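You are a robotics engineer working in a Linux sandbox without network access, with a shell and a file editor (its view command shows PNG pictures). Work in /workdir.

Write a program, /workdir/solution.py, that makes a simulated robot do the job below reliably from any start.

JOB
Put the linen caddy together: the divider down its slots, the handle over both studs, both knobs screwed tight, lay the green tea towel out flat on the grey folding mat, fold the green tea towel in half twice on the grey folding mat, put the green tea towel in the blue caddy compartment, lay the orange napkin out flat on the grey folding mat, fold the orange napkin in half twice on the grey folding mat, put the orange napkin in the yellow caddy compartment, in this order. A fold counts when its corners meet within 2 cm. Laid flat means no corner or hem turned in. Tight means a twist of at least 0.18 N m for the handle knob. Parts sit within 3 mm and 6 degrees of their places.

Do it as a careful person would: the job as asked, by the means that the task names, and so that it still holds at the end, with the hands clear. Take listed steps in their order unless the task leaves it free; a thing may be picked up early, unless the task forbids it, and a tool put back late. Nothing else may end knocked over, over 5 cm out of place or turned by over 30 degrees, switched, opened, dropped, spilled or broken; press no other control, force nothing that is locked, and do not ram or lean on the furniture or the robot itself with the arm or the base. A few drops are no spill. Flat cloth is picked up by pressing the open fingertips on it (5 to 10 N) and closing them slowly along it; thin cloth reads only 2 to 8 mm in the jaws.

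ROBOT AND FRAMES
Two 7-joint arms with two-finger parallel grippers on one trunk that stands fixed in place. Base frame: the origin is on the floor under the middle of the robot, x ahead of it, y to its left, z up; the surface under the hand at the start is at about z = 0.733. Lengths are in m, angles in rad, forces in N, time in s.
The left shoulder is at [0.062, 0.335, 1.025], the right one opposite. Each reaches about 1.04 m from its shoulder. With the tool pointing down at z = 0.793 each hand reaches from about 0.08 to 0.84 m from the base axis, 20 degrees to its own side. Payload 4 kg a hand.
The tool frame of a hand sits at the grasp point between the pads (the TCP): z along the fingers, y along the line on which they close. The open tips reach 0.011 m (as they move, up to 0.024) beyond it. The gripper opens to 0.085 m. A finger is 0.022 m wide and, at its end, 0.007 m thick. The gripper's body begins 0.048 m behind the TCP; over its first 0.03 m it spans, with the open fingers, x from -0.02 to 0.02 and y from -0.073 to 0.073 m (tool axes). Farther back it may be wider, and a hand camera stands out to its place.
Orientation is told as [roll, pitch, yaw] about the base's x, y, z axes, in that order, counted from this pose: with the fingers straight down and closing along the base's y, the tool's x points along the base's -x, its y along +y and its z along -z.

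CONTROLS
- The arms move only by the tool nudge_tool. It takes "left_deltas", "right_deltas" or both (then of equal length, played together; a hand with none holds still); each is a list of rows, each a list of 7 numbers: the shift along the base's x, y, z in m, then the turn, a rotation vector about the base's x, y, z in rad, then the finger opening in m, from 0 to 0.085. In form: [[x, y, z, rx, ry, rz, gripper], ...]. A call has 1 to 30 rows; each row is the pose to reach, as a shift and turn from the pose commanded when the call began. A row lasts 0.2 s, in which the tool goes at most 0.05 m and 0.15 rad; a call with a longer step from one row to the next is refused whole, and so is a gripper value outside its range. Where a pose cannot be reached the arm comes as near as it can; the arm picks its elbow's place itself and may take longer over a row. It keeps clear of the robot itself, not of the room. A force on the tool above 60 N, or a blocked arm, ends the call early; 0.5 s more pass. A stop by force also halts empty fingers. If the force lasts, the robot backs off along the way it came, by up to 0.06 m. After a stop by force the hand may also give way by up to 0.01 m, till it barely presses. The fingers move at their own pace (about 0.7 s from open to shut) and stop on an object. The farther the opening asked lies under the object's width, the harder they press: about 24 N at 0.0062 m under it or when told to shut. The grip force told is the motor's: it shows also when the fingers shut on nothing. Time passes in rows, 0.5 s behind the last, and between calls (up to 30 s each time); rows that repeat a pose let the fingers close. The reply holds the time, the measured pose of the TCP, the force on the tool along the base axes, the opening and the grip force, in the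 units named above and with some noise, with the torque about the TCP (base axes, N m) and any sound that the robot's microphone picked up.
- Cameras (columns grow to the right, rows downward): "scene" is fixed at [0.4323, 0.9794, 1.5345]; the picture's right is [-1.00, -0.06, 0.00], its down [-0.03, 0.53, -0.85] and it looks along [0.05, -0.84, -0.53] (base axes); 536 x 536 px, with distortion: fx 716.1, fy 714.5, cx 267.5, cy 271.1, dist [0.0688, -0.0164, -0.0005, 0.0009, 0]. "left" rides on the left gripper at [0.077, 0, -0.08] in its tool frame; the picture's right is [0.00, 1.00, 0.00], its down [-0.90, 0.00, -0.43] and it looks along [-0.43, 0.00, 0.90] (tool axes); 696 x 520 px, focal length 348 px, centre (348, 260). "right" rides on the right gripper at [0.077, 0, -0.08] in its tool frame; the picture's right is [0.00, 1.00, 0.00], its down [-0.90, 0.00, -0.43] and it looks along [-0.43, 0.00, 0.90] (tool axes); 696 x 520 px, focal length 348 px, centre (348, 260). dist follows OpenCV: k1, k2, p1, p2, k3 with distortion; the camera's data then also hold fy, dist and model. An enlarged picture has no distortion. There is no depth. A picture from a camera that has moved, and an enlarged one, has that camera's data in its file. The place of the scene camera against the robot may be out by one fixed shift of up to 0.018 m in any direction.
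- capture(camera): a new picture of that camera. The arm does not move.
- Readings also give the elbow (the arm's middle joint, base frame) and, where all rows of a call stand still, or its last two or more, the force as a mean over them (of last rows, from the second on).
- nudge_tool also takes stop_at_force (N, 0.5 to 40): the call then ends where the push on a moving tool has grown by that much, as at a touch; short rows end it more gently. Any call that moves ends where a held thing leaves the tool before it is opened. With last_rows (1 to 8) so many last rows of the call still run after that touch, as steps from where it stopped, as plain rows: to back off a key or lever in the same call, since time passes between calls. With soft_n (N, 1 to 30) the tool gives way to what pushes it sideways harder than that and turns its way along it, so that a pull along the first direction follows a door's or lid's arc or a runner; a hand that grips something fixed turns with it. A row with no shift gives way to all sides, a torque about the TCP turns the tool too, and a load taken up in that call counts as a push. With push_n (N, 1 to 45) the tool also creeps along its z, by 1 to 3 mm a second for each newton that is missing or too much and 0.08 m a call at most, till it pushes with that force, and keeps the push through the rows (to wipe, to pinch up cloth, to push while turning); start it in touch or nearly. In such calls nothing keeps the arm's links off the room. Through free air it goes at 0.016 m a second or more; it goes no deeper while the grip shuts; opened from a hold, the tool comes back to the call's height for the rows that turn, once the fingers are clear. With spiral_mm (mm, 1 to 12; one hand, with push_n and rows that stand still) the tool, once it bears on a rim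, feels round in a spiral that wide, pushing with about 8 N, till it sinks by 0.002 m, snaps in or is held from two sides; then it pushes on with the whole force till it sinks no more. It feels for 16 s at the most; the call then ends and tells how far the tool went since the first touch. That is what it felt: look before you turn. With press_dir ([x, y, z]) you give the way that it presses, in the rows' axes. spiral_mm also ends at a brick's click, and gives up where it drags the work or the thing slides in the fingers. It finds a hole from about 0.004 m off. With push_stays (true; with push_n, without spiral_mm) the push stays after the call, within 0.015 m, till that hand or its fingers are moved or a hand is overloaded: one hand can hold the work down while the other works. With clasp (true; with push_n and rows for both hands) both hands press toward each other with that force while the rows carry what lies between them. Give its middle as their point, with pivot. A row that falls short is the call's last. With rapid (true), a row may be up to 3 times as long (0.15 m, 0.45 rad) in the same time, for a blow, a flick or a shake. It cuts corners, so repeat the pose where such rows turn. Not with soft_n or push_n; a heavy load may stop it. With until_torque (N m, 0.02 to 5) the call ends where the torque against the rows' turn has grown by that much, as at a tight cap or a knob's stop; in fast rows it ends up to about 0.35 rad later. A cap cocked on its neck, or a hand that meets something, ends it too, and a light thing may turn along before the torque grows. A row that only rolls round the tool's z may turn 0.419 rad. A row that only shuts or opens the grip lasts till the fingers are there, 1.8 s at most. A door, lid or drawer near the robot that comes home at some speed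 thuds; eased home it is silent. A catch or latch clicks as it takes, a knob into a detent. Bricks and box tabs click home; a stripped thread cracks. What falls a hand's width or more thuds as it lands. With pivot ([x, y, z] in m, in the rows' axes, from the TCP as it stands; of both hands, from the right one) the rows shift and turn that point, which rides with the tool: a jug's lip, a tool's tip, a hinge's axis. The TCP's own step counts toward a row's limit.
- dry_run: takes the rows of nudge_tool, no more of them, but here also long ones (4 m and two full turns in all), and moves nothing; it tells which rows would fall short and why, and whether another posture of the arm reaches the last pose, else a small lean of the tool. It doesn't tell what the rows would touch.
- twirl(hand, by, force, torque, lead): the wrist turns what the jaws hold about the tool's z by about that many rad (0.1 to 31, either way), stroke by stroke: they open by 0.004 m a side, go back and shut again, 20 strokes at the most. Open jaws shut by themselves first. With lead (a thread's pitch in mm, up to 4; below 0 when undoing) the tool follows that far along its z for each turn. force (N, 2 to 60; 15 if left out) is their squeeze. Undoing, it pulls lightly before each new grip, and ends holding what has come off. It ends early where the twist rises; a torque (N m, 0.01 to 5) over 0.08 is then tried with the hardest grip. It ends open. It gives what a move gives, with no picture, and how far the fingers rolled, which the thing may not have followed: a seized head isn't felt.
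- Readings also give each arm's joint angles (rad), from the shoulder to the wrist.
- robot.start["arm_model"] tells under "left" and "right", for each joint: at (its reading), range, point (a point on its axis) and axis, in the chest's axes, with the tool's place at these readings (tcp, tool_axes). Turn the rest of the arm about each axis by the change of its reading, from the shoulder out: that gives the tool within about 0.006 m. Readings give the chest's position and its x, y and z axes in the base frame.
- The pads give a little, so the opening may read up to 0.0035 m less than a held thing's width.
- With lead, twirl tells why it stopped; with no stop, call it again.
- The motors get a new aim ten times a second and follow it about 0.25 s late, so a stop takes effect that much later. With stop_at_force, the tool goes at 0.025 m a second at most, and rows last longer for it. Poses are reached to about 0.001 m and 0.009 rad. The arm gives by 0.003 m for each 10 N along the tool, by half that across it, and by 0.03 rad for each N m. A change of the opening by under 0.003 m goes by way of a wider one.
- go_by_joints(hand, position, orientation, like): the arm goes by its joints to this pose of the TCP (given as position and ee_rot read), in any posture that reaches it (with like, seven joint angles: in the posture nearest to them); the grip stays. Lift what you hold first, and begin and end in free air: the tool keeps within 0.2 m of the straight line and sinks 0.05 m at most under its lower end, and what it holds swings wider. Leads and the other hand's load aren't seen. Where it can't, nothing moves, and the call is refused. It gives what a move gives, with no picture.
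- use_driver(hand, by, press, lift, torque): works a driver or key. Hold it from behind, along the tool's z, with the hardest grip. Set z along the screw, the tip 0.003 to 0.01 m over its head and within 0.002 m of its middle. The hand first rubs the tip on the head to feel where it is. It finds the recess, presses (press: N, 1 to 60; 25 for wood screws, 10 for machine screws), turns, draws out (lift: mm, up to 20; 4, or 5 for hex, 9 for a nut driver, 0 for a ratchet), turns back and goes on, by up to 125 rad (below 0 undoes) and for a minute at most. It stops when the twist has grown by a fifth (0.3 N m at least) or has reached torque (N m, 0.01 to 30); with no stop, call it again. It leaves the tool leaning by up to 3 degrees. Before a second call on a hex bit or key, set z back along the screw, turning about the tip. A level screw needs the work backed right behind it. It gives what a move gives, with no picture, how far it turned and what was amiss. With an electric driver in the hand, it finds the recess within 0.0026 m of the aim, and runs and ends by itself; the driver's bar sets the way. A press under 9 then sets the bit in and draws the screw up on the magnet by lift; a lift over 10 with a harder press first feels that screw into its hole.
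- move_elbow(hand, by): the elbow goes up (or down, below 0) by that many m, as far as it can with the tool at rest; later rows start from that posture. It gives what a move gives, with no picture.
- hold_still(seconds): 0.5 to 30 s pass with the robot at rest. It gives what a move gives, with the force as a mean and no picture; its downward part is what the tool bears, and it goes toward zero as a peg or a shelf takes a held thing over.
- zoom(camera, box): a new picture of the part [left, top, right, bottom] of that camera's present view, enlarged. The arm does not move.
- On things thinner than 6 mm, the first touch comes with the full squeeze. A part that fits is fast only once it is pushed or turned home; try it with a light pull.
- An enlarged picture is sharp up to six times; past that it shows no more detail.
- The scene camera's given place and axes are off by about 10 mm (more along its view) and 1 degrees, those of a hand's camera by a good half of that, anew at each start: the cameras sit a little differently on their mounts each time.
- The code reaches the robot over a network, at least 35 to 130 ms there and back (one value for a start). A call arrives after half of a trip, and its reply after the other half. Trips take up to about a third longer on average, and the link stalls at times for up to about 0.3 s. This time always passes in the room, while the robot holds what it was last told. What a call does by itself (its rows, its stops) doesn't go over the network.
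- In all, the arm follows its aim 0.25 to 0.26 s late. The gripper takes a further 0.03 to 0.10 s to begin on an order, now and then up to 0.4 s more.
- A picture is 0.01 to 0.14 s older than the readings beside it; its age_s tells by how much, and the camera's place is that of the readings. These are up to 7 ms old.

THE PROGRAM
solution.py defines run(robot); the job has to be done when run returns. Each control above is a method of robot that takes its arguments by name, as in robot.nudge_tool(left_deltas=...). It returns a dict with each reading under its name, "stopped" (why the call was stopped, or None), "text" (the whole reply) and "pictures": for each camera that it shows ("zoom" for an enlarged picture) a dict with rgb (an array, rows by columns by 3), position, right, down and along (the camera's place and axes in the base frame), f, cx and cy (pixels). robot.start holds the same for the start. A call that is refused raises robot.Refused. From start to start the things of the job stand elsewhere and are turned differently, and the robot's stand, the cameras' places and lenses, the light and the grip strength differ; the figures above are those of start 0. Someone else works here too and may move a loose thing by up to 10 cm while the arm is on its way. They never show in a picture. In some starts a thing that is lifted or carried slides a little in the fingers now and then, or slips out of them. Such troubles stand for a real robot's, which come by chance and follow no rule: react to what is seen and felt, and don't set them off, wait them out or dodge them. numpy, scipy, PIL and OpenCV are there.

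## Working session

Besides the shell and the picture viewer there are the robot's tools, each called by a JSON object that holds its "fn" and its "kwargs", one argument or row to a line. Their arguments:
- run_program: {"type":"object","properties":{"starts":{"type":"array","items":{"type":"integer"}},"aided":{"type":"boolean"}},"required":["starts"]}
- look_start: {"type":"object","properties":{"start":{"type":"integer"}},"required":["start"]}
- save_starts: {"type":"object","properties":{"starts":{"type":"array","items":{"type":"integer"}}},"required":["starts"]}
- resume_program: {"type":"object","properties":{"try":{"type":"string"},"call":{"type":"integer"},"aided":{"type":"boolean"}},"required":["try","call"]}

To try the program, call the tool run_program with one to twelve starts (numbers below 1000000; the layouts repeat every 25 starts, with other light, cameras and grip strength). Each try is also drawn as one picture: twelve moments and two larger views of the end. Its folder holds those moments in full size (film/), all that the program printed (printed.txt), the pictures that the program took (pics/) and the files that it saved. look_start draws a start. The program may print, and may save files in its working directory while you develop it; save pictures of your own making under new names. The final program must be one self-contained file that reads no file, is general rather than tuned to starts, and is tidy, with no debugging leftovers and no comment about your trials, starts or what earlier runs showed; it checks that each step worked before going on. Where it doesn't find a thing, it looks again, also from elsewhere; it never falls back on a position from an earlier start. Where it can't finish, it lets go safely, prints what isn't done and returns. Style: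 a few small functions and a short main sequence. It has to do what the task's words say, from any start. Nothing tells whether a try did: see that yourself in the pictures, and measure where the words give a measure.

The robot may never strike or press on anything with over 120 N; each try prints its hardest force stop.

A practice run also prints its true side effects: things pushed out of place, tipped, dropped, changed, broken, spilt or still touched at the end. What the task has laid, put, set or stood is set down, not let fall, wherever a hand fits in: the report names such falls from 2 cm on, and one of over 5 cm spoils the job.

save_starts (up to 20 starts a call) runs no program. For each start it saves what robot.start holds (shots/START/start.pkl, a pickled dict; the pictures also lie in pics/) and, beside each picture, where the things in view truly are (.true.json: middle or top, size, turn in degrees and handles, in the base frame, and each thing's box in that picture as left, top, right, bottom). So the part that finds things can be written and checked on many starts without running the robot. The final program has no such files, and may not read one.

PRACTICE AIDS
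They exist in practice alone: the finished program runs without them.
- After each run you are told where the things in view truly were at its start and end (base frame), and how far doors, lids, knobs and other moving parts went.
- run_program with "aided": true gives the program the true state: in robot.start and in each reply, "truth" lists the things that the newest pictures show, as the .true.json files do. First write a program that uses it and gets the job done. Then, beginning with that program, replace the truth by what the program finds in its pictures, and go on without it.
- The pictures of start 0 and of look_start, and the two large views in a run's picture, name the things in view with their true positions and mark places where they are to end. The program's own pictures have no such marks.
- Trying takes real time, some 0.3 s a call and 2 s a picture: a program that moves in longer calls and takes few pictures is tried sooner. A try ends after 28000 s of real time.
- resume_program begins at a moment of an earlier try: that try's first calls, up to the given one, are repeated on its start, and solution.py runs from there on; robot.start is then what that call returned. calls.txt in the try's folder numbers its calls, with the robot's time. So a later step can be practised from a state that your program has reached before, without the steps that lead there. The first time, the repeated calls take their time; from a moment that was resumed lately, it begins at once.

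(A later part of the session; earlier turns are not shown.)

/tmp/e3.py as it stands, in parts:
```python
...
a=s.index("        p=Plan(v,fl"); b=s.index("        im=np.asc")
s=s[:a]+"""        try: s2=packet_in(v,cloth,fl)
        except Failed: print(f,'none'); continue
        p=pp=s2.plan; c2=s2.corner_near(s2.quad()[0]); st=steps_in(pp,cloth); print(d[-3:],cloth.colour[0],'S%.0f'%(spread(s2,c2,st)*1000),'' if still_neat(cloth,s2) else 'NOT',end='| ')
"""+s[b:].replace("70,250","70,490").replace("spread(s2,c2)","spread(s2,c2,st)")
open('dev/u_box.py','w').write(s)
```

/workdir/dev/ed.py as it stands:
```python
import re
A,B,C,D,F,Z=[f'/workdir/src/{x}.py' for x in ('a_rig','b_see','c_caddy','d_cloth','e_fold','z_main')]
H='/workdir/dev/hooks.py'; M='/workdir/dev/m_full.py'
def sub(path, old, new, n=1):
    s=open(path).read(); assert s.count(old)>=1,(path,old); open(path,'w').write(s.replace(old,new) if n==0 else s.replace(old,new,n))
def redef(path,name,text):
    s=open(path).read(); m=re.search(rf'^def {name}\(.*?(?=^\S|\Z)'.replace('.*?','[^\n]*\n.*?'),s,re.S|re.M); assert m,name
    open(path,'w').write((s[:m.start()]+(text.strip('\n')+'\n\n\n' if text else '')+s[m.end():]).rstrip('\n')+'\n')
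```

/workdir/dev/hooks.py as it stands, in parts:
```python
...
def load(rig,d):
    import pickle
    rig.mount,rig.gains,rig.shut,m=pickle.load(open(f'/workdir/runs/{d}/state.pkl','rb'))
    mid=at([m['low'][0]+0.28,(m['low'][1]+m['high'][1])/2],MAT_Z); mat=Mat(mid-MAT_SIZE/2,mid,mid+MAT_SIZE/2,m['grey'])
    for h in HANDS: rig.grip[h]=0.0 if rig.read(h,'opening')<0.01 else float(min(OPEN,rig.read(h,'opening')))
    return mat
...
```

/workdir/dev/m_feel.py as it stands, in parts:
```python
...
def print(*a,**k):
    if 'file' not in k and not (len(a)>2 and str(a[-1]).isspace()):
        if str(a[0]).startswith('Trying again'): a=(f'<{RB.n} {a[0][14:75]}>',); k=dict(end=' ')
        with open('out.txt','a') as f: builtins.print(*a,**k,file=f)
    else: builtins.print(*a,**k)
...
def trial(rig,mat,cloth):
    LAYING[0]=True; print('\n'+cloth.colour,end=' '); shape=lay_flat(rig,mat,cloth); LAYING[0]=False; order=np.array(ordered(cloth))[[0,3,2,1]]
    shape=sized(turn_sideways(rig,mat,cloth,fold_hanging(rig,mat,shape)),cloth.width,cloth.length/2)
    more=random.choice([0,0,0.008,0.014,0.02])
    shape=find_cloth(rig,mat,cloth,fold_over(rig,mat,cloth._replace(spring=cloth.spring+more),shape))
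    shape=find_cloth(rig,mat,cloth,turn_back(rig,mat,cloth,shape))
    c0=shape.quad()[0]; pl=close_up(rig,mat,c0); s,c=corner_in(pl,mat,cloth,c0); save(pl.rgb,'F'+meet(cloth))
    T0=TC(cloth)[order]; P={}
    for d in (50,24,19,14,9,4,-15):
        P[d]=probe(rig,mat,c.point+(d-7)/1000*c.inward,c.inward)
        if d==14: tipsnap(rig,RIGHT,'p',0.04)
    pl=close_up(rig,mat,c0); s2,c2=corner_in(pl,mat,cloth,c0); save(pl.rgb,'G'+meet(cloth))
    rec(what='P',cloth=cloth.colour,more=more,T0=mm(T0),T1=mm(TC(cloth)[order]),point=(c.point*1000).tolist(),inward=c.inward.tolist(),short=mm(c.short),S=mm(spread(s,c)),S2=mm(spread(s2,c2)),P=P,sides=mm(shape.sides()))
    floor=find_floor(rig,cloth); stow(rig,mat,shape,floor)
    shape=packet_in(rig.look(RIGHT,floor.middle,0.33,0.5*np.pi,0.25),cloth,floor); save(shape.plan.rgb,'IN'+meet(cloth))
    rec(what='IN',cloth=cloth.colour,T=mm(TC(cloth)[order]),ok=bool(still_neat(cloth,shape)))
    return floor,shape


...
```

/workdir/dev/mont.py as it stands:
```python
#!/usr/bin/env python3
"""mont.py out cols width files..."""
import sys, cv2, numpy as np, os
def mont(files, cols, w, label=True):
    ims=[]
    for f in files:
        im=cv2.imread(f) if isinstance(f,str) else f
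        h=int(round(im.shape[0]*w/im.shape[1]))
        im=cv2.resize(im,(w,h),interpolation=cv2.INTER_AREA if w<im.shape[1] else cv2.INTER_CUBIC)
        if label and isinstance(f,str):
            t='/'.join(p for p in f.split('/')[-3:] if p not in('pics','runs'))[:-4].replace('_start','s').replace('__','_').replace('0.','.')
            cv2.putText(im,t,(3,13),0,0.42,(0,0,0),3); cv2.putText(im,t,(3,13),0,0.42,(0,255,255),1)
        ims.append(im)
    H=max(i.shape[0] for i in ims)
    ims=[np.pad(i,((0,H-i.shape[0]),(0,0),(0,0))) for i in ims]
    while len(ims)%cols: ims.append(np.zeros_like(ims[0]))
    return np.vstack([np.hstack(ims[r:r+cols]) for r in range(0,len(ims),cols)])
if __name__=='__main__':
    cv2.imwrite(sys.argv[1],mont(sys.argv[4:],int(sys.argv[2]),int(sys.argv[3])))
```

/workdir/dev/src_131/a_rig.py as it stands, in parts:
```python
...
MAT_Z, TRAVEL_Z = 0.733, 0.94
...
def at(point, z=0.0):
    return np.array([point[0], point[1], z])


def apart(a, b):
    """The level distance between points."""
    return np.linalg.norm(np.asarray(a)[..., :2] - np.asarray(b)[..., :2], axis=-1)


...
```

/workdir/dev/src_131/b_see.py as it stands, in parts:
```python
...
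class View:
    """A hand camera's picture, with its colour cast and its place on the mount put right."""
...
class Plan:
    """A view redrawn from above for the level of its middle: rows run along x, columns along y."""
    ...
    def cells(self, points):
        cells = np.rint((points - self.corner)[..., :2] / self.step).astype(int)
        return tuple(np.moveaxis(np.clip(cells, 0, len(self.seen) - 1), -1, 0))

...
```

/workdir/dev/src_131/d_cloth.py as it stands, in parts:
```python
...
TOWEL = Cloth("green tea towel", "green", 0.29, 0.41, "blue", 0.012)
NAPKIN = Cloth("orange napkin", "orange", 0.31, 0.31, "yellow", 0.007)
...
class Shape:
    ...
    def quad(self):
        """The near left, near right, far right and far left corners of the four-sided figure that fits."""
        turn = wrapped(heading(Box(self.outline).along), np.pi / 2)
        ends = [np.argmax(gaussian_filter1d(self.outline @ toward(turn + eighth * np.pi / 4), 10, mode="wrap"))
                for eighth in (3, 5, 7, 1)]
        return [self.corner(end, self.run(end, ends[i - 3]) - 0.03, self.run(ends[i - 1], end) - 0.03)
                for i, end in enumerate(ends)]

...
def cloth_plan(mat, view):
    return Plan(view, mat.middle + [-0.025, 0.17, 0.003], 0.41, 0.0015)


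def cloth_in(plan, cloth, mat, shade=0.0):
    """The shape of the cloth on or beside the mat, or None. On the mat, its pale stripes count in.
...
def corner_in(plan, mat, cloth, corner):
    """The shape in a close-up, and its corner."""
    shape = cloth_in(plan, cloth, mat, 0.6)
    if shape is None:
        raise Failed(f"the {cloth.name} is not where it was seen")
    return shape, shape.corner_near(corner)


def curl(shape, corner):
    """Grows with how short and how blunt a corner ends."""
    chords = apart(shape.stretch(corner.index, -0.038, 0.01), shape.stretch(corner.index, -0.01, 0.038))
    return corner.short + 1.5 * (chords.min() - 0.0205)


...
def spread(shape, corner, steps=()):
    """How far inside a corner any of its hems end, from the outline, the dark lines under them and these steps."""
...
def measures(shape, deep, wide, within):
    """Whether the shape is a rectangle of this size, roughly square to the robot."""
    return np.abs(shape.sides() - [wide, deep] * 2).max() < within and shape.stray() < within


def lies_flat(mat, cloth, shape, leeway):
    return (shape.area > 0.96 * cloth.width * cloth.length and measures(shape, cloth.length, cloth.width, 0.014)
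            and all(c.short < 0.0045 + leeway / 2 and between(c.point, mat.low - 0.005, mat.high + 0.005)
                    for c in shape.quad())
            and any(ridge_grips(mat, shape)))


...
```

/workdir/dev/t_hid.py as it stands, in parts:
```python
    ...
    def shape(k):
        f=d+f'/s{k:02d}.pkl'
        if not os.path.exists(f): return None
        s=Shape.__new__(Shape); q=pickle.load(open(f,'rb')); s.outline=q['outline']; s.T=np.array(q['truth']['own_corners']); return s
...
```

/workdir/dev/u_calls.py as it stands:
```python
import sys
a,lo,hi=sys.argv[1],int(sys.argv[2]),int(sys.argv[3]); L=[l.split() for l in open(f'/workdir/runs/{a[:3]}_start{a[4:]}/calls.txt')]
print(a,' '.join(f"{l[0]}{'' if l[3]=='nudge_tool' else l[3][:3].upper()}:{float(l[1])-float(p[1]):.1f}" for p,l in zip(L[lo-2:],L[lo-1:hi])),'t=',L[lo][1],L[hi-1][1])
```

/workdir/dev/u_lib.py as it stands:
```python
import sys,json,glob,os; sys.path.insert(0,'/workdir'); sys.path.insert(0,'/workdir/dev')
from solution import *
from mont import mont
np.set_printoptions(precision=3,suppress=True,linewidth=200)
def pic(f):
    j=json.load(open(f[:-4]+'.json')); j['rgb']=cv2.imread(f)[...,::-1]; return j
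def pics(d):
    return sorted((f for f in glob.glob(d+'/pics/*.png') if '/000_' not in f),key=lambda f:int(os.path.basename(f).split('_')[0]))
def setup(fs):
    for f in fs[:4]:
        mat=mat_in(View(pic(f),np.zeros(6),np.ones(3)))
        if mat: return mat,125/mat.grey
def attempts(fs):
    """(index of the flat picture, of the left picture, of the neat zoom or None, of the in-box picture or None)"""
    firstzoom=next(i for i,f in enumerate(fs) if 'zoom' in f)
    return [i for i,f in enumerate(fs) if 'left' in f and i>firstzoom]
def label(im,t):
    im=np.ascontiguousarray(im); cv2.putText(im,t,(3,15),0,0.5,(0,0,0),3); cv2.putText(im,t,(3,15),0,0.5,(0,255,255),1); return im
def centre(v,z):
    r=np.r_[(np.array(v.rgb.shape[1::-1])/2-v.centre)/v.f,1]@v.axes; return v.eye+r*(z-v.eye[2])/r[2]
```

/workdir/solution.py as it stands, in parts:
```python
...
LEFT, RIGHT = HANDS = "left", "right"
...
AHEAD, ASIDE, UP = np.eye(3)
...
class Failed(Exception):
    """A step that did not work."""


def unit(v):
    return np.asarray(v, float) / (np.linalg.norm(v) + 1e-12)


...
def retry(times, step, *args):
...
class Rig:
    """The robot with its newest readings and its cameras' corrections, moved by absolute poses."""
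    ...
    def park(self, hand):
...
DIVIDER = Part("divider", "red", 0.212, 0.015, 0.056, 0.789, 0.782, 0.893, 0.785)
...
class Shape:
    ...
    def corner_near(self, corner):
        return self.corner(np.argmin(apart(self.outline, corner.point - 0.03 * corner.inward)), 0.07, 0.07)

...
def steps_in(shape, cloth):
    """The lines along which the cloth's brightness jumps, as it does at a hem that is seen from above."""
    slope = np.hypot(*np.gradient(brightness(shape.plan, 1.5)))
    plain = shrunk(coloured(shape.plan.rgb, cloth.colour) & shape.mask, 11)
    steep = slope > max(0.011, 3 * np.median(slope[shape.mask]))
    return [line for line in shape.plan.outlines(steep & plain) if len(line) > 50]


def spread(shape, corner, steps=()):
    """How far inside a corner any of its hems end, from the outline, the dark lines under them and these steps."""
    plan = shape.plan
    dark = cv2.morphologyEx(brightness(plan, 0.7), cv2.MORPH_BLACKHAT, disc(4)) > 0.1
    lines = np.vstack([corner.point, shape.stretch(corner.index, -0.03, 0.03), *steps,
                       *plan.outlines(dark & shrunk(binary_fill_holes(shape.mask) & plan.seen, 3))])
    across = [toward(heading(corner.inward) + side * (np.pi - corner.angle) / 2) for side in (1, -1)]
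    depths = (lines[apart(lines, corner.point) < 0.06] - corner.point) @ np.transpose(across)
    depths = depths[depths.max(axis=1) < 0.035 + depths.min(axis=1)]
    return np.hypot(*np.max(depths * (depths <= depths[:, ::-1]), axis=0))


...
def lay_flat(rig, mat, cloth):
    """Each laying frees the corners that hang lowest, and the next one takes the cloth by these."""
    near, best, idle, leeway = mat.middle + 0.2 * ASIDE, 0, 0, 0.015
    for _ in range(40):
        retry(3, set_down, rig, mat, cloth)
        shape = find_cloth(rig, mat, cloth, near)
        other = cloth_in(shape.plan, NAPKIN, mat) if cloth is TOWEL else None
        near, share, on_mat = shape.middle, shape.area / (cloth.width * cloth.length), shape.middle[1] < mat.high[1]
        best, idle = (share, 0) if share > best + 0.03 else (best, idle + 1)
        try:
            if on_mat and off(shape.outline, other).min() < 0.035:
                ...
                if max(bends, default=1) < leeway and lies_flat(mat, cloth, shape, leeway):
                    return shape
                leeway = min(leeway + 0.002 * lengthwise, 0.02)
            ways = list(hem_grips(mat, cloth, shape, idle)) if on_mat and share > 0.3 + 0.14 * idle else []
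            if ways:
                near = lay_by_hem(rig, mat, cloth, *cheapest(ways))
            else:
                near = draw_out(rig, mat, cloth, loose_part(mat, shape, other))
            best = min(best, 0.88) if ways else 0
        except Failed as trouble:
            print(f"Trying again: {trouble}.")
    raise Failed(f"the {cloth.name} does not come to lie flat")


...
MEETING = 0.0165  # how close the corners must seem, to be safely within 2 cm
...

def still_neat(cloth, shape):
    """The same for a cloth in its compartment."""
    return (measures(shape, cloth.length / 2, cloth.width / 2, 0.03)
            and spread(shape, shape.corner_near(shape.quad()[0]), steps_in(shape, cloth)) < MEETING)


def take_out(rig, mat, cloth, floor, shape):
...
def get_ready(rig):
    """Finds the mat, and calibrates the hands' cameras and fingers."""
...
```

```bash
cd /workdir/dev; cat > /tmp/fl.py <<'E'
import sys; sys.path.insert(0,'/workdir/dev')
from u_lib import *
from multiprocessing import Pool
def one(d):
    fs=pics(d); mat,g=setup(fs); V=lambda f:View(pic(f),np.zeros(6),g); out=[];ims=[]
    zs=[i for i,f in enumerate(fs) if 'zoom' in f]
    groups=np.split(zs,np.flatnonzero(np.diff(zs)>2)+1) if zs else []
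    for gr in groups:
        if len(gr)<4 or gr[-1]+2>=len(fs): continue
        pl=cloth_plan(mat,V(fs[gr[-1]+1])); cloth=TOWEL if cloth_in(pl,TOWEL,mat) else NAPKIN
        s=cloth_in(pl,cloth,mat); s0=cloth_in(cloth_plan(mat,V(fs[gr[0]-2])),cloth,mat)
        if not s or not s0 or not measures(s0,cloth.length,cloth.width,0.045): continue
        last={}
        for i in gr:
            v=V(fs[i]); k=int(np.argmin([apart(c.point,centre(v,MAT_Z)) for c in s0.quad()])); c=s0.quad()[k]
            p=Plan(v,c.point+0.025*c.inward,0.08,0.0005)
            try: s2,c2=corner_in(p,mat,cloth,c)
            except Failed: continue
            last[k]=(curl(s2,c2),spread(s2,c2),p,c2)
        acc=any('left' in f for f in fs[gr[-1]+2:gr[-1]+3])
        k=max(last,key=lambda k:max(last[k][:2])); b=max(last[k][0],last[k][1]+0.001)
        out.append(f"{cloth.colour[0]}{b*1000:.0f}{'' if lies_flat(mat,cloth,s,0.015) else 'x'}{'+' if acc else ''}")
        if not acc and b<0.03:
            p,c2=last[k][2:]; u=np.clip(np.array(p.cells(c2.point+0.022*c2.inward)),60,260)
            ims.append(label(cv2.resize(np.uint8(p.rgb.clip(0,255))[u[0]-60:u[0]+60,u[1]-60:u[1]+60,::-1],(170,170),interpolation=cv2.INTER_CUBIC),f'{d[-3:]} c{last[k][0]*1000:.0f} s{last[k][1]*1000:.0f} {out[-1][-1]}'))
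    return d[-3:],out,ims
R=Pool(6).map(one,sorted(glob.glob('/workdir/runs/131_start*')))
for r in R: print(r[0],*r[1])
cv2.imwrite('/workdir/view/a.png',mont(sum((r[2] for r in R),[]),9,170))
E
python3 /tmp/fl.py
```

```text
224 g12+ g12+ o12x+ o9+ o10+
225 g12x g14x g10+ o11x+ o21x o10x o26x o13x o9x+
226 g7x+ o7x+ o12x+ o12x o11x+ o8x+
227 g5+ o26x o25 o7+ o18 o10+
228 g21x g19x g19x g6
229 g37 g10+ o11x o27x o15x+
230 g37x g42x g51x g37x g46x g34x g39x g34x g54x g39x g32x g24x g18x+ o8+
231 g7+ o19x o12x+
232 g34x g23x g29x g20x+ o9+ o5+
233 g10+
234 g16x g38x g21x g10x g7x+ o31x o30x o28x o13x o15x+ o14x o12+ o17x o26x o28 o22x o15+ o11x o11+
236
```

View /workdir/view/a.png

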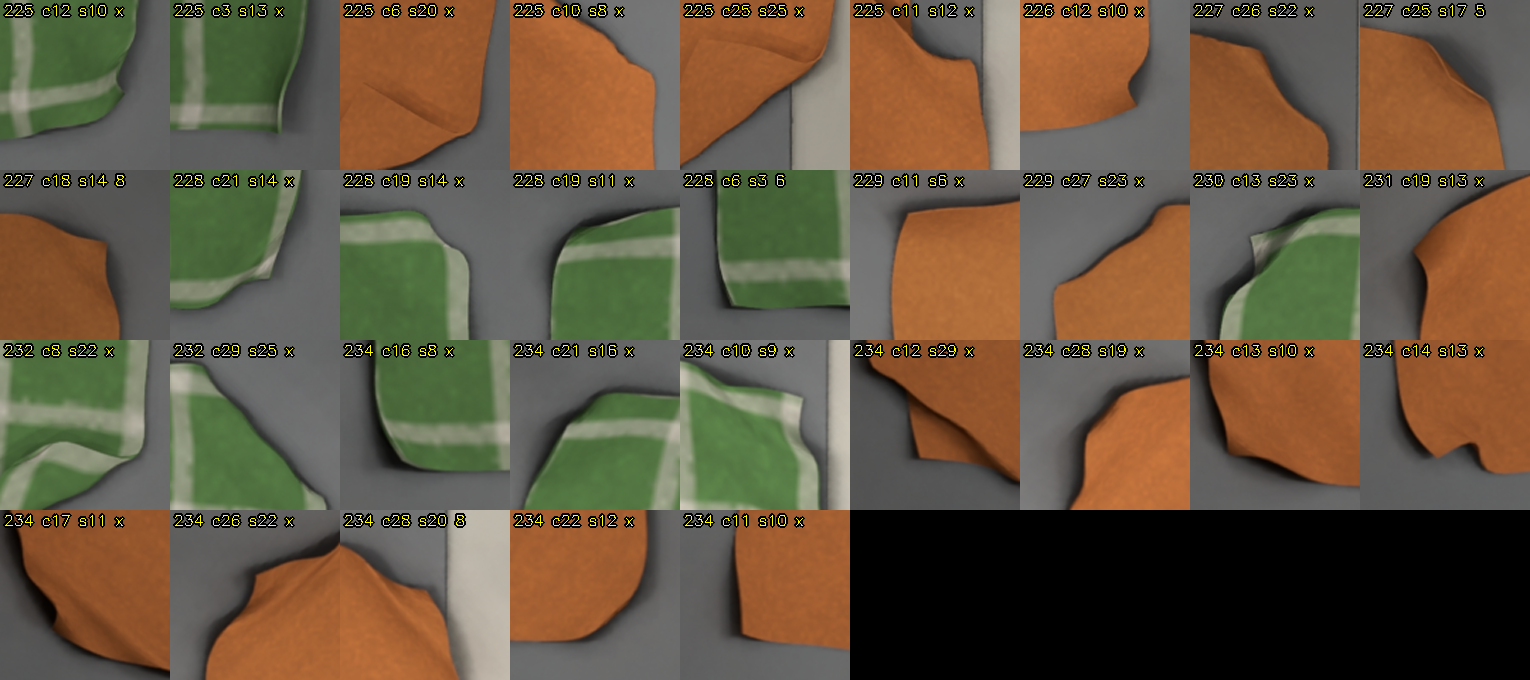

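```bash
cd /workdir; python3 dev/u_calls.py 131_233 366 380; python3 dev/u_calls.py 131_233 453 560; cd dev; python3 - <<'E'
from u_lib import *
d='/workdir/runs/131_start233'; fs=pics(d); mat,g=setup(fs)
ims=[]
for n in (501,525,538,560,576,597,606,615):
    p=Plan(View(pic(f'{d}/pics/{n}_right.png'),np.zeros(6),g),mat.middle+[-0.05,0.06,0],0.26,0.001)
    ims.append(label(np.uint8(p.rgb.clip(0,255))[...,::-1],str(n)))
cv2.imwrite('/workdir/view/a.png',mont(ims,4,400))
E
```

```text
131_233 366:2.2 367CAP:0.0 368GO_:7.1 369:2.4 370:1.7 371:0.7 372:1.4 373:3.8 374:1.1 375:2.2 376:3.6 377:2.1 378:4.1 379:5.5 380:1.2 t= 1068.3 1105.2
131_233 453CAP:0.0 454:4.1 455:4.7 456:1.2 457:1.5 458:2.4 459:3.1 460:1.9 461:1.7 462:2.4 463:1.6 464:4.6 465:4.7 466:1.8 467:4.5 468:1.1 469:1.0 470:0.8 471:1.0 472:0.8 473:1.0 474:4.4 475:4.5 476CAP:0.0 477:5.5 478:1.4 479:1.5 480:2.4 481:0.8 482:1.3 483:1.1 484:1.5 485:2.4 486:2.1 487:1.2 488:5.5 489CAP:0.1 490:5.4 491:1.2 492:1.5 493:2.3 494:0.8 495:0.8 496:1.1 497:1.6 498:2.4 499:4.5 500:1.1 501:1.7 502:2.4 503:1.4 504:1.9 505:1.0 506:1.2 507:0.9 508:3.5 509:4.8 510CAP:0.1 511:5.0 512:1.2 513:1.6 514:2.3 515:3.9 516:1.2 517:1.6 518:2.4 519:1.6 520:1.9 521:1.7 522:1.2 523:0.9 524:4.3 525:4.4 526CAP:0.1 527:3.2 528:5.4 529:1.1 530:1.7 531:2.4 532:3.6 533:1.1 534:1.5 535:2.3 536:1.7 537:1.1 538:0.8 539:0.9 540GO_:0.8 541:1.8 542:1.2 543:1.1 544:5.2 545:2.2 546CAP:0.1 547:2.6 548:1.2 549:1.7 550:2.4 551:2.2 552:1.2 553:1.0 554:1.4 555CAP:0.1 556:3.0 557:1.1 558:1.6 559:2.4 560:2.4 t= 1262.1 1480.0
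```

View /workdir/view/a.png

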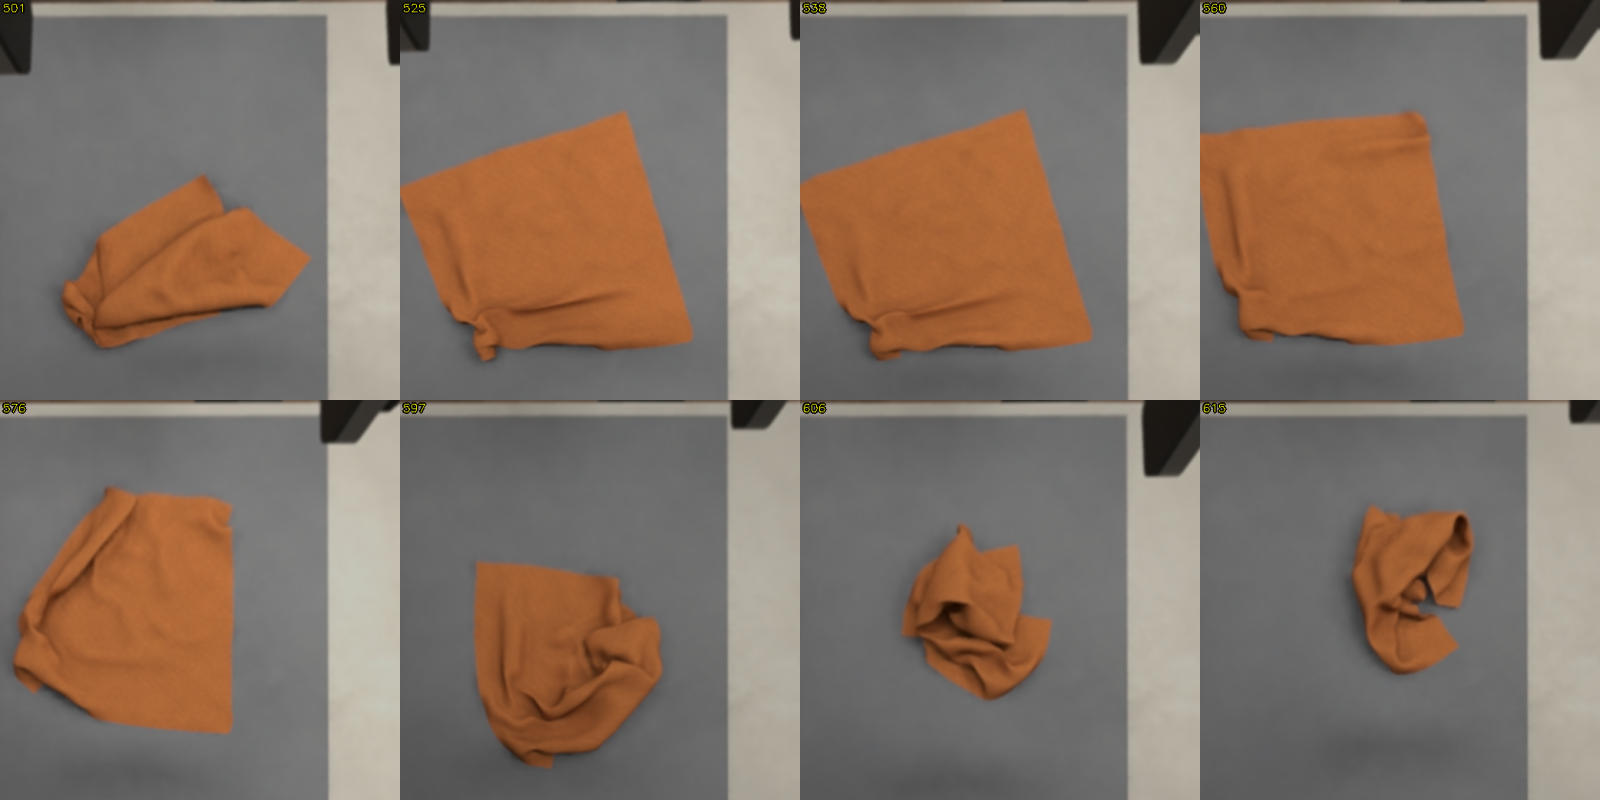

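```bash
cd /workdir; for r in 131_233 131_231 131_227 131_226; do n=$(grep go_by_joints runs/${r:0:3}_start${r:4}/calls.txt | awk '$1>200{print $1; exit}'); python3 dev/u_calls.py $r $((n-22)) $((n-8)); done; cd dev; python3 - <<'E'
from u_lib import *
ims=[]
for r,cloth,first,step in ((228,TOWEL,723,8),(233,NAPKIN,606,3)):
    d=f'/workdir/runs/131_start{r}'; fs=pics(d); mat,g=setup(fs)
    fs=[f for f in fs if int(os.path.basename(f).split('_')[0])>=first]
    for f in fs[::step][:19 if r==228 else 13]:
        p=Plan(View(pic(f),np.zeros(6),g),at([mat.low[0]+0.14,mat.high[1]-0.03],MAT_Z),0.2,0.001)
        ims.append(label(cv2.resize(np.uint8(p.rgb.clip(0,255))[...,::-1],(220,220),interpolation=cv2.INTER_AREA),os.path.basename(f)[:4]))
cv2.imwrite('/workdir/view/a.png',mont(ims,8,220))
E
```

```text
131_233 254:4.1 255CAP:0.1 256:2.9 257:1.1 258:1.7 259:2.3 260:3.8 261:1.1 262:1.8 263:2.6 264:1.5 265:3.7 266:4.0 267:2.5 268:4.9 t= 839.2 873.1
131_231 275CAP:0.0 276:3.3 277:3.7 278:1.2 279:1.6 280:3.5 281:1.2 282:1.6 283:3.6 284:0.7 285:1.3 286:3.8 287:2.6 288:4.8 289:1.2 t= 841.2 872.0
131_227 271CAP:0.1 272ZOO:0.1 273:6.7 274:1.4 275CAP:0.1 276ZOO:0.1 277:2.9 278CAP:0.1 279ZOO:0.1 280:5.7 281CAP:0.1 282ZOO:0.1 283:4.7 284:5.9 285:1.9 t= 895.2 925.0
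131_226 259:4.3 260:1.2 261:1.6 262:2.4 263:4.9 264:1.3 265:1.6 266:2.4 267:2.3 268:3.8 269:6.5 270:3.3 271:2.6 272:4.7 273:1.3 t= 797.3 836.0
```

View /workdir/view/a.png

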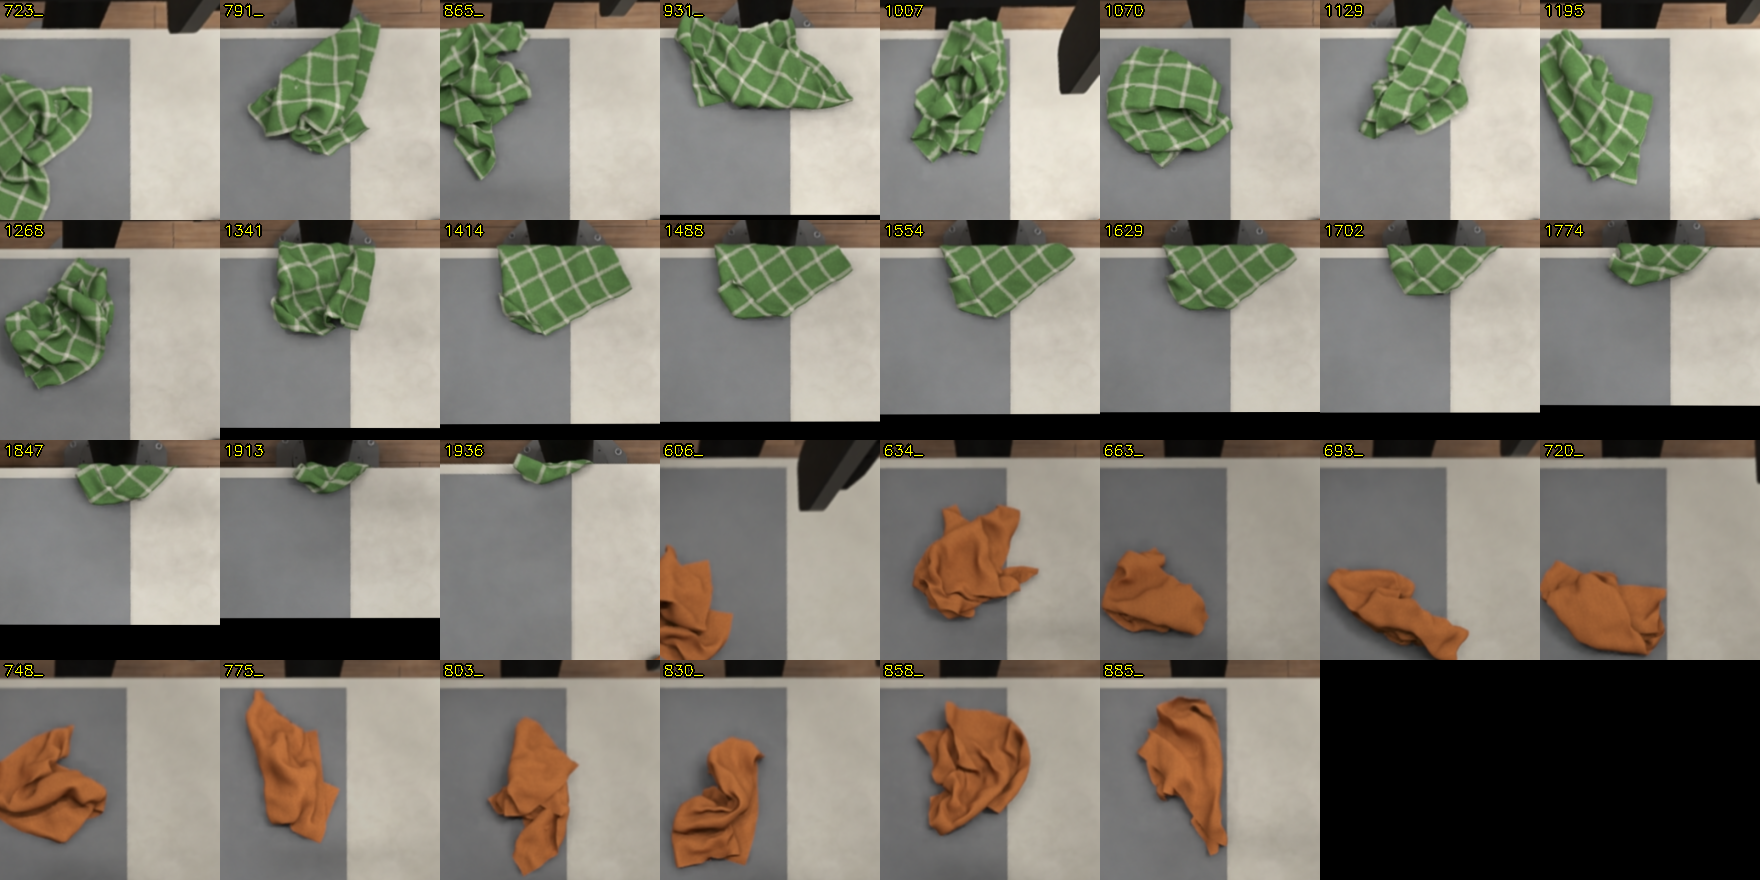

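```bash
cd /workdir/dev; python3 - <<'E'
from ed import *
sub(A,'''    """A step that did not work."""
''','''    """A step that did not work."""


class Hopeless(Exception):
    """A step that keeps failing, so that more tries would only do harm."""
''')
sub(D,'''near, best, idle, leeway = mat.middle + 0.2 * ASIDE, 0, 0, 0.015''','''near, best, idle, mishaps, leeway = mat.middle + 0.2 * ASIDE, 0, 0, 0, 0.015''')
sub(D,'''            best = min(best, 0.88) if ways else 0
        except Failed as trouble:
''','''            best, mishaps = min(best, 0.88) if ways else 0, 0
        except Failed as trouble:
            mishaps += 1
            if mishaps == 10:
                raise Hopeless(f"the {cloth.name} cannot be lifted") from trouble
''')
sub(D,'''def spread(shape, corner, steps=()):''','''def last_notch(shape, corner):
    """How far from a corner the outline is notched, as it is where another layer's corner shows."""
    near = shape.outline.take(corner.index + np.arange(-25, 26), axis=0, mode="wrap")
    chords = (near[2:] - near[:-2]) @ [1, 1j, 0]
    return max(apart(near[2:-2], corner.point)[np.angle(chords[2:] / chords[:-2]) < -0.25], default=0)


def spread(shape, corner, steps=()):''')
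redef(F,'still_neat','''def still_neat(cloth, shape):
    """The same for a cloth in its compartment, with a wider margin, since less of its layers shows from above."""
    corner = shape.corner_near(shape.quad()[0])
    return (measures(shape, cloth.length / 2, cloth.width / 2, 0.03)
            and max(spread(shape, corner, steps_in(shape, cloth)), last_notch(shape, corner)) < 0.76 * MEETING)
''')
E
cd ..; dev/build.sh; awk 'length>120' solution.py; cd dev; python3 - <<'E'
from u_lib import *
import pickle
o=pickle.load(open('/tmp/shapes.pkl','rb'))
print(len(o),[(r,c.colour[0],round(1000*last_notch(s,s.corner_near(s.quad()[0])))) for r,c,s in o if not still_neat(c,s)])
E
cat build.sh; cat m_feel.py | head -40; cat ../runs/131_start236/printed.txt | head -3; python3 u_calls.py 131_236 50 72
```

```text
72 [('204', 'o', 0), ('207', 'o', 14), ('211', 'g', 0), ('213', 'o', 15), ('215', 'o', 18), ('217', 'o', 0), ('217', 'o', 0), ('218', 'o', 21), ('221', 'g', 11), ('222', 'o', 12), ('227', 'o', 11), ('229', 'o', 13), ('234', 'o', 36)]
#!/bin/bash
# build.sh [devmain.py] : concatenates src into solution.py (with the dev main if given)
cd /workdir
cat src/[a-y]_*.py > solution.py
[ -f src/z_main.py ] && cat src/z_main.py >> solution.py
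[ -n "$1" ] && cat dev/hooks.py $1 >> solution.py
python -m py_compile solution.py
import json, random, builtins
LIMIT=1900
class Stop(Exception): pass
def print(*a,**k):
    if 'file' not in k and not (len(a)>2 and str(a[-1]).isspace()):
        if str(a[0]).startswith('Trying again'): a=(f'<{RB.n} {a[0][14:75]}>',); k=dict(end=' ')
        with open('out.txt','a') as f: builtins.print(*a,**k,file=f)
    else: builtins.print(*a,**k)
def rec(**k):
    with open('rec.jsonl','a') as f: f.write(json.dumps(dict(k,n=RB.n,pic=K[0]-1,t=RB.t))+'\n')
_fc=find_cloth; LAYING=[False]
def find_cloth(*a):
    if LAYING[0] and time.time()-RB.t0>LIMIT: raise Stop
    return _fc(*a)
def probe(rig,mat,point,inward):
    st=cheapest((cost+0.01*abs(p[3]-np.pi/2),p) for cost,p in stances(RIGHT,mat,point,inward))
    rig.travel({RIGHT:shifted(st,0.02*UP)},0.001,0.78); out=[]
    for n,rows in ((2,14),(5,6)):
        r=rig.call('nudge_tool',right_deltas=[[0.0]*6+[0.001]]*rows,push_n=n)
        out+=[round((tips_of(rig.pose(RIGHT))[2]-MAT_Z)*1000,2),r['right_contact_force'][2]]
    return out+mm((tips_of(rig.pose(RIGHT))-point)[:2])
def trial(rig,mat,cloth):
    LAYING[0]=True; print('\n'+cloth.colour,end=' '); shape=lay_flat(rig,mat,cloth); LAYING[0]=False; order=np.array(ordered(cloth))[[0,3,2,1]]
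    shape=sized(turn_sideways(rig,mat,cloth,fold_hanging(rig,mat,shape)),cloth.width,cloth.length/2)
    more=random.choice([0,0,0.008,0.014,0.02])
    shape=find_cloth(rig,mat,cloth,fold_over(rig,mat,cloth._replace(spring=cloth.spring+more),shape))
    shape=find_cloth(rig,mat,cloth,turn_back(rig,mat,cloth,shape))
    c0=shape.quad()[0]; pl=close_up(rig,mat,c0); s,c=corner_in(pl,mat,cloth,c0); save(pl.rgb,'F'+meet(cloth))
    T0=TC(cloth)[order]; P={}
    for d in (50,24,19,14,9,4,-15):
        P[d]=probe(rig,mat,c.point+(d-7)/1000*c.inward,c.inward)
        if d==14: tipsnap(rig,RIGHT,'p',0.04)
    pl=close_up(rig,mat,c0); s2,c2=corner_in(pl,mat,cloth,c0); save(pl.rgb,'G'+meet(cloth))
    rec(what='P',cloth=cloth.colour,more=more,T0=mm(T0),T1=mm(TC(cloth)[order]),point=(c.point*1000).tolist(),inward=c.inward.tolist(),short=mm(c.short),S=mm(spread(s,c)),S2=mm(spread(s2,c2)),P=P,sides=mm(shape.sides()))
    floor=find_floor(rig,cloth); stow(rig,mat,shape,floor)
    shape=packet_in(rig.look(RIGHT,floor.middle,0.33,0.5*np.pi,0.25),cloth,floor); save(shape.plan.rgb,'IN'+meet(cloth))
    rec(what='IN',cloth=cloth.colour,T=mm(TC(cloth)[order]),ok=bool(still_neat(cloth,shape)))
    return floor,shape


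Trying again: a move was cut short (stopped in row 16 (right hand): the held thing left the tool; the commanded pose is now the measured one).
Trying again: a stud is not to be seen.
Trying again: a stud is not to be seen.
131_236 50:0.8 51:2.4 52:0.8 53:1.2 54:4.5 55:7.3 56:0.8 57CAP:0.1 58:3.7 59CAP:0.1 60:2.1 61CAP:0.1 62:1.6 63CAP:0.1 64:0.9 65CAP:0.0 66:3.1 67CAP:0.1 68:1.5 69CAP:0.1 70:2.5 71CAP:0.1 72:1.7 t= 81.9 114.3
```

```bash
cd /workdir/dev; python3 - <<'E'
from ed import *
sub(Z,'''    except Failed as trouble:
        print(f"Not done''','''    except (Failed, Hopeless) as trouble:
        print(f"Not done''')
E
cd ..; dev/build.sh; cat >> solution.py <<'E'


def run(robot):
    rig = Rig(robot)
    mat = get_ready(rig)
    retry(8, fit_bar, rig, mat, DIVIDER)
    rig.park(RIGHT)
    print("divider in")
E
```

```text
(no output)
```

{"fn": "resume_program", "kwargs": {
  "try": "131_start236",
  "call": 56
}}

```text
start 236: the program ran to its end; ended at 327 s after 117 calls; force stops 0; side effects: none; picture: runs/132_start236/film.png
truly, at the start (base frame, m): caddy divider middle [0.327, -0.205, 0.761], turned 87.0 degrees; caddy handle middle [0.584, -0.221, 0.741], turned 6.0 degrees; handle knob middle [0.362, -0.456, 0.744], turned 138.0 degrees; handle knob middle [0.505, -0.376, 0.744], turned 36.0 degrees; green tea towel middle [0.294, 0.028, 0.747], its own corners [[0.287, 0.117, 0.731], [0.251, 0.057, 0.733], [0.389, -0.057, 0.734], [0.313, 0.005, 0.781]], 26% lying open; grey folding mat top [0.5, -0.285, 0.733], turned -90.0 degrees; blue caddy compartment top [0.379, -0.645, 0.736], turned -90.0 degrees; orange napkin middle [0.58, 0.085, 0.746], its own corners [[0.623, 0.096, 0.732], [0.668, 0.047, 0.734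], [0.582, -0.028, 0.731], [0.518, 0.2, 0.732]], 31% lying open; yellow caddy compartment top [0.622, -0.645, 0.736], turned -90.0 degrees; linen caddy middle [0.49, -0.645, 0.805], turned -90.0 degrees; fountain tower middle [0.44, 0.278, 0.797], turned -90.0 degrees; fountain auger middle [0.535, 0.298, 0.819], turned -90.0 degrees; small tier middle [0.325, 0.293, 0.743], turned -90.0 degrees; peg stand middle [0.535, 0.298, 0.741], turned -90.0 degrees
truly, at the end (base frame, m): caddy divider middle [0.51, -0.644, 0.764], turned 90.0 degrees; caddy handle middle [0.584, -0.221, 0.741], turned 6.0 degrees; handle knob middle [0.362, -0.456, 0.744], turned 138.0 degrees; handle knob middle [0.505, -0.376, 0.744], turned 36.0 degrees; green tea towel middle [0.294, 0.028, 0.747], its own corners [[0.287, 0.117, 0.731], [0.251, 0.057, 0.732], [0.389, -0.057, 0.734], [0.313, 0.005, 0.781]], 26% lying open; grey folding mat top [0.5, -0.285, 0.733], turned -90.0 degrees; blue caddy compartment top [0.378, -0.645, 0.736], turned -90.0 degrees; orange napkin middle [0.58, 0.085, 0.746], its own corners [[0.623, 0.096, 0.732], [0.668, 0.047, 0.734], [0.582, -0.028, 0.731], [0.518, 0.2, 0.732]], 31% lying open; yellow caddy compartment top [0.621, -0.645, 0.736], turned -90.0 degrees; linen caddy middle [0.49, -0.645, 0.805], turned -90.0 degrees
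Trying again: the divider had fallen.
divider in
```

```bash
cd /workdir; dev/build.sh; cp solution.py dev/solution_133.py; cp -r src dev/src_133; diff dev/solution_131.py solution.py; python3 -m pyflakes solution.py 2>&1 | head; tail -20 solution.py
```

```text
33a34,37
> class Hopeless(Exception):
>     """A step that keeps failing, so that more tries would only do harm."""
> 
> 
451a456
>     """The box of a compartment's floor, also where a fallen bar lies across it, or None."""
453c458,459
<     boxes = [Box(o) for o in plan.outlines(opened(coloured(plan.rgb, colour), 2))[:1]]
---
>     floor, *bars = (opened(coloured(plan.rgb, c), 2) for c in (colour, DIVIDER.colour, HANDLE.colour))
>     boxes = [Box(o) for o in plan.outlines(floor | closed(floor, 25) & ~shrunk(~np.any(bars, axis=0), 5))[:1]]
978a985,991
> def last_notch(shape, corner):
>     """How far from a corner the outline is notched, as it is where another layer's corner shows."""
>     near = shape.outline.take(corner.index + np.arange(-25, 26), axis=0, mode="wrap")
>     chords = (near[2:] - near[:-2]) @ [1, 1j, 0]
>     return max(apart(near[2:-2], corner.point)[np.angle(chords[2:] / chords[:-2]) < -0.25], default=0)
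> 
> 
1311c1324
<     near, best, idle, leeway = mat.middle + 0.2 * ASIDE, 0, 0, 0.015
---
>     near, best, idle, mishaps, leeway = mat.middle + 0.2 * ASIDE, 0, 0, 0, 0.015
1336c1349
<             best = min(best, 0.88) if ways else 0
---
>             best, mishaps = min(best, 0.88) if ways else 0, 0
1337a1351,1353
>             mishaps += 1
>             if mishaps == 10:
>                 raise Hopeless(f"the {cloth.name} cannot be lifted") from trouble
1550c1566,1567
<     """The same for a cloth in its compartment."""
---
>     """The same for a cloth in its compartment, with a wider margin, since less of its layers shows from above."""
>     corner = shape.corner_near(shape.quad()[0])
1552c1569
<             and spread(shape, shape.corner_near(shape.quad()[0]), steps_in(shape, cloth)) < MEETING)
---
>             and max(spread(shape, corner, steps_in(shape, cloth)), last_notch(shape, corner)) < 0.76 * MEETING)
1624c1641
<     except Failed as trouble:
---
>     except (Failed, Hopeless) as trouble:
python3.13: No module named pyflakes
    rig.release(HANDS)
    for hand in HANDS:
        rig.park(hand)


def run(robot):
    rig, undone = Rig(robot), ["the caddy", f"the {TOWEL.name}", f"the {NAPKIN.name}"]
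    try:
        mat = get_ready(rig)
        assemble(rig, mat)
        for cloth in (TOWEL, NAPKIN):
            undone.pop(0)
            retry(9, put_away, rig, mat, cloth)
        print("The caddy is put together, with the tea towel and the napkin folded in it.")
    except (Failed, Hopeless) as trouble:
        print(f"Not done: {', '.join(undone)}; {trouble}.")
    try:
        retry(3, stand_clear, rig)
    except Failed as trouble:
        print(f"The hands may not be clear: {trouble}.")
```

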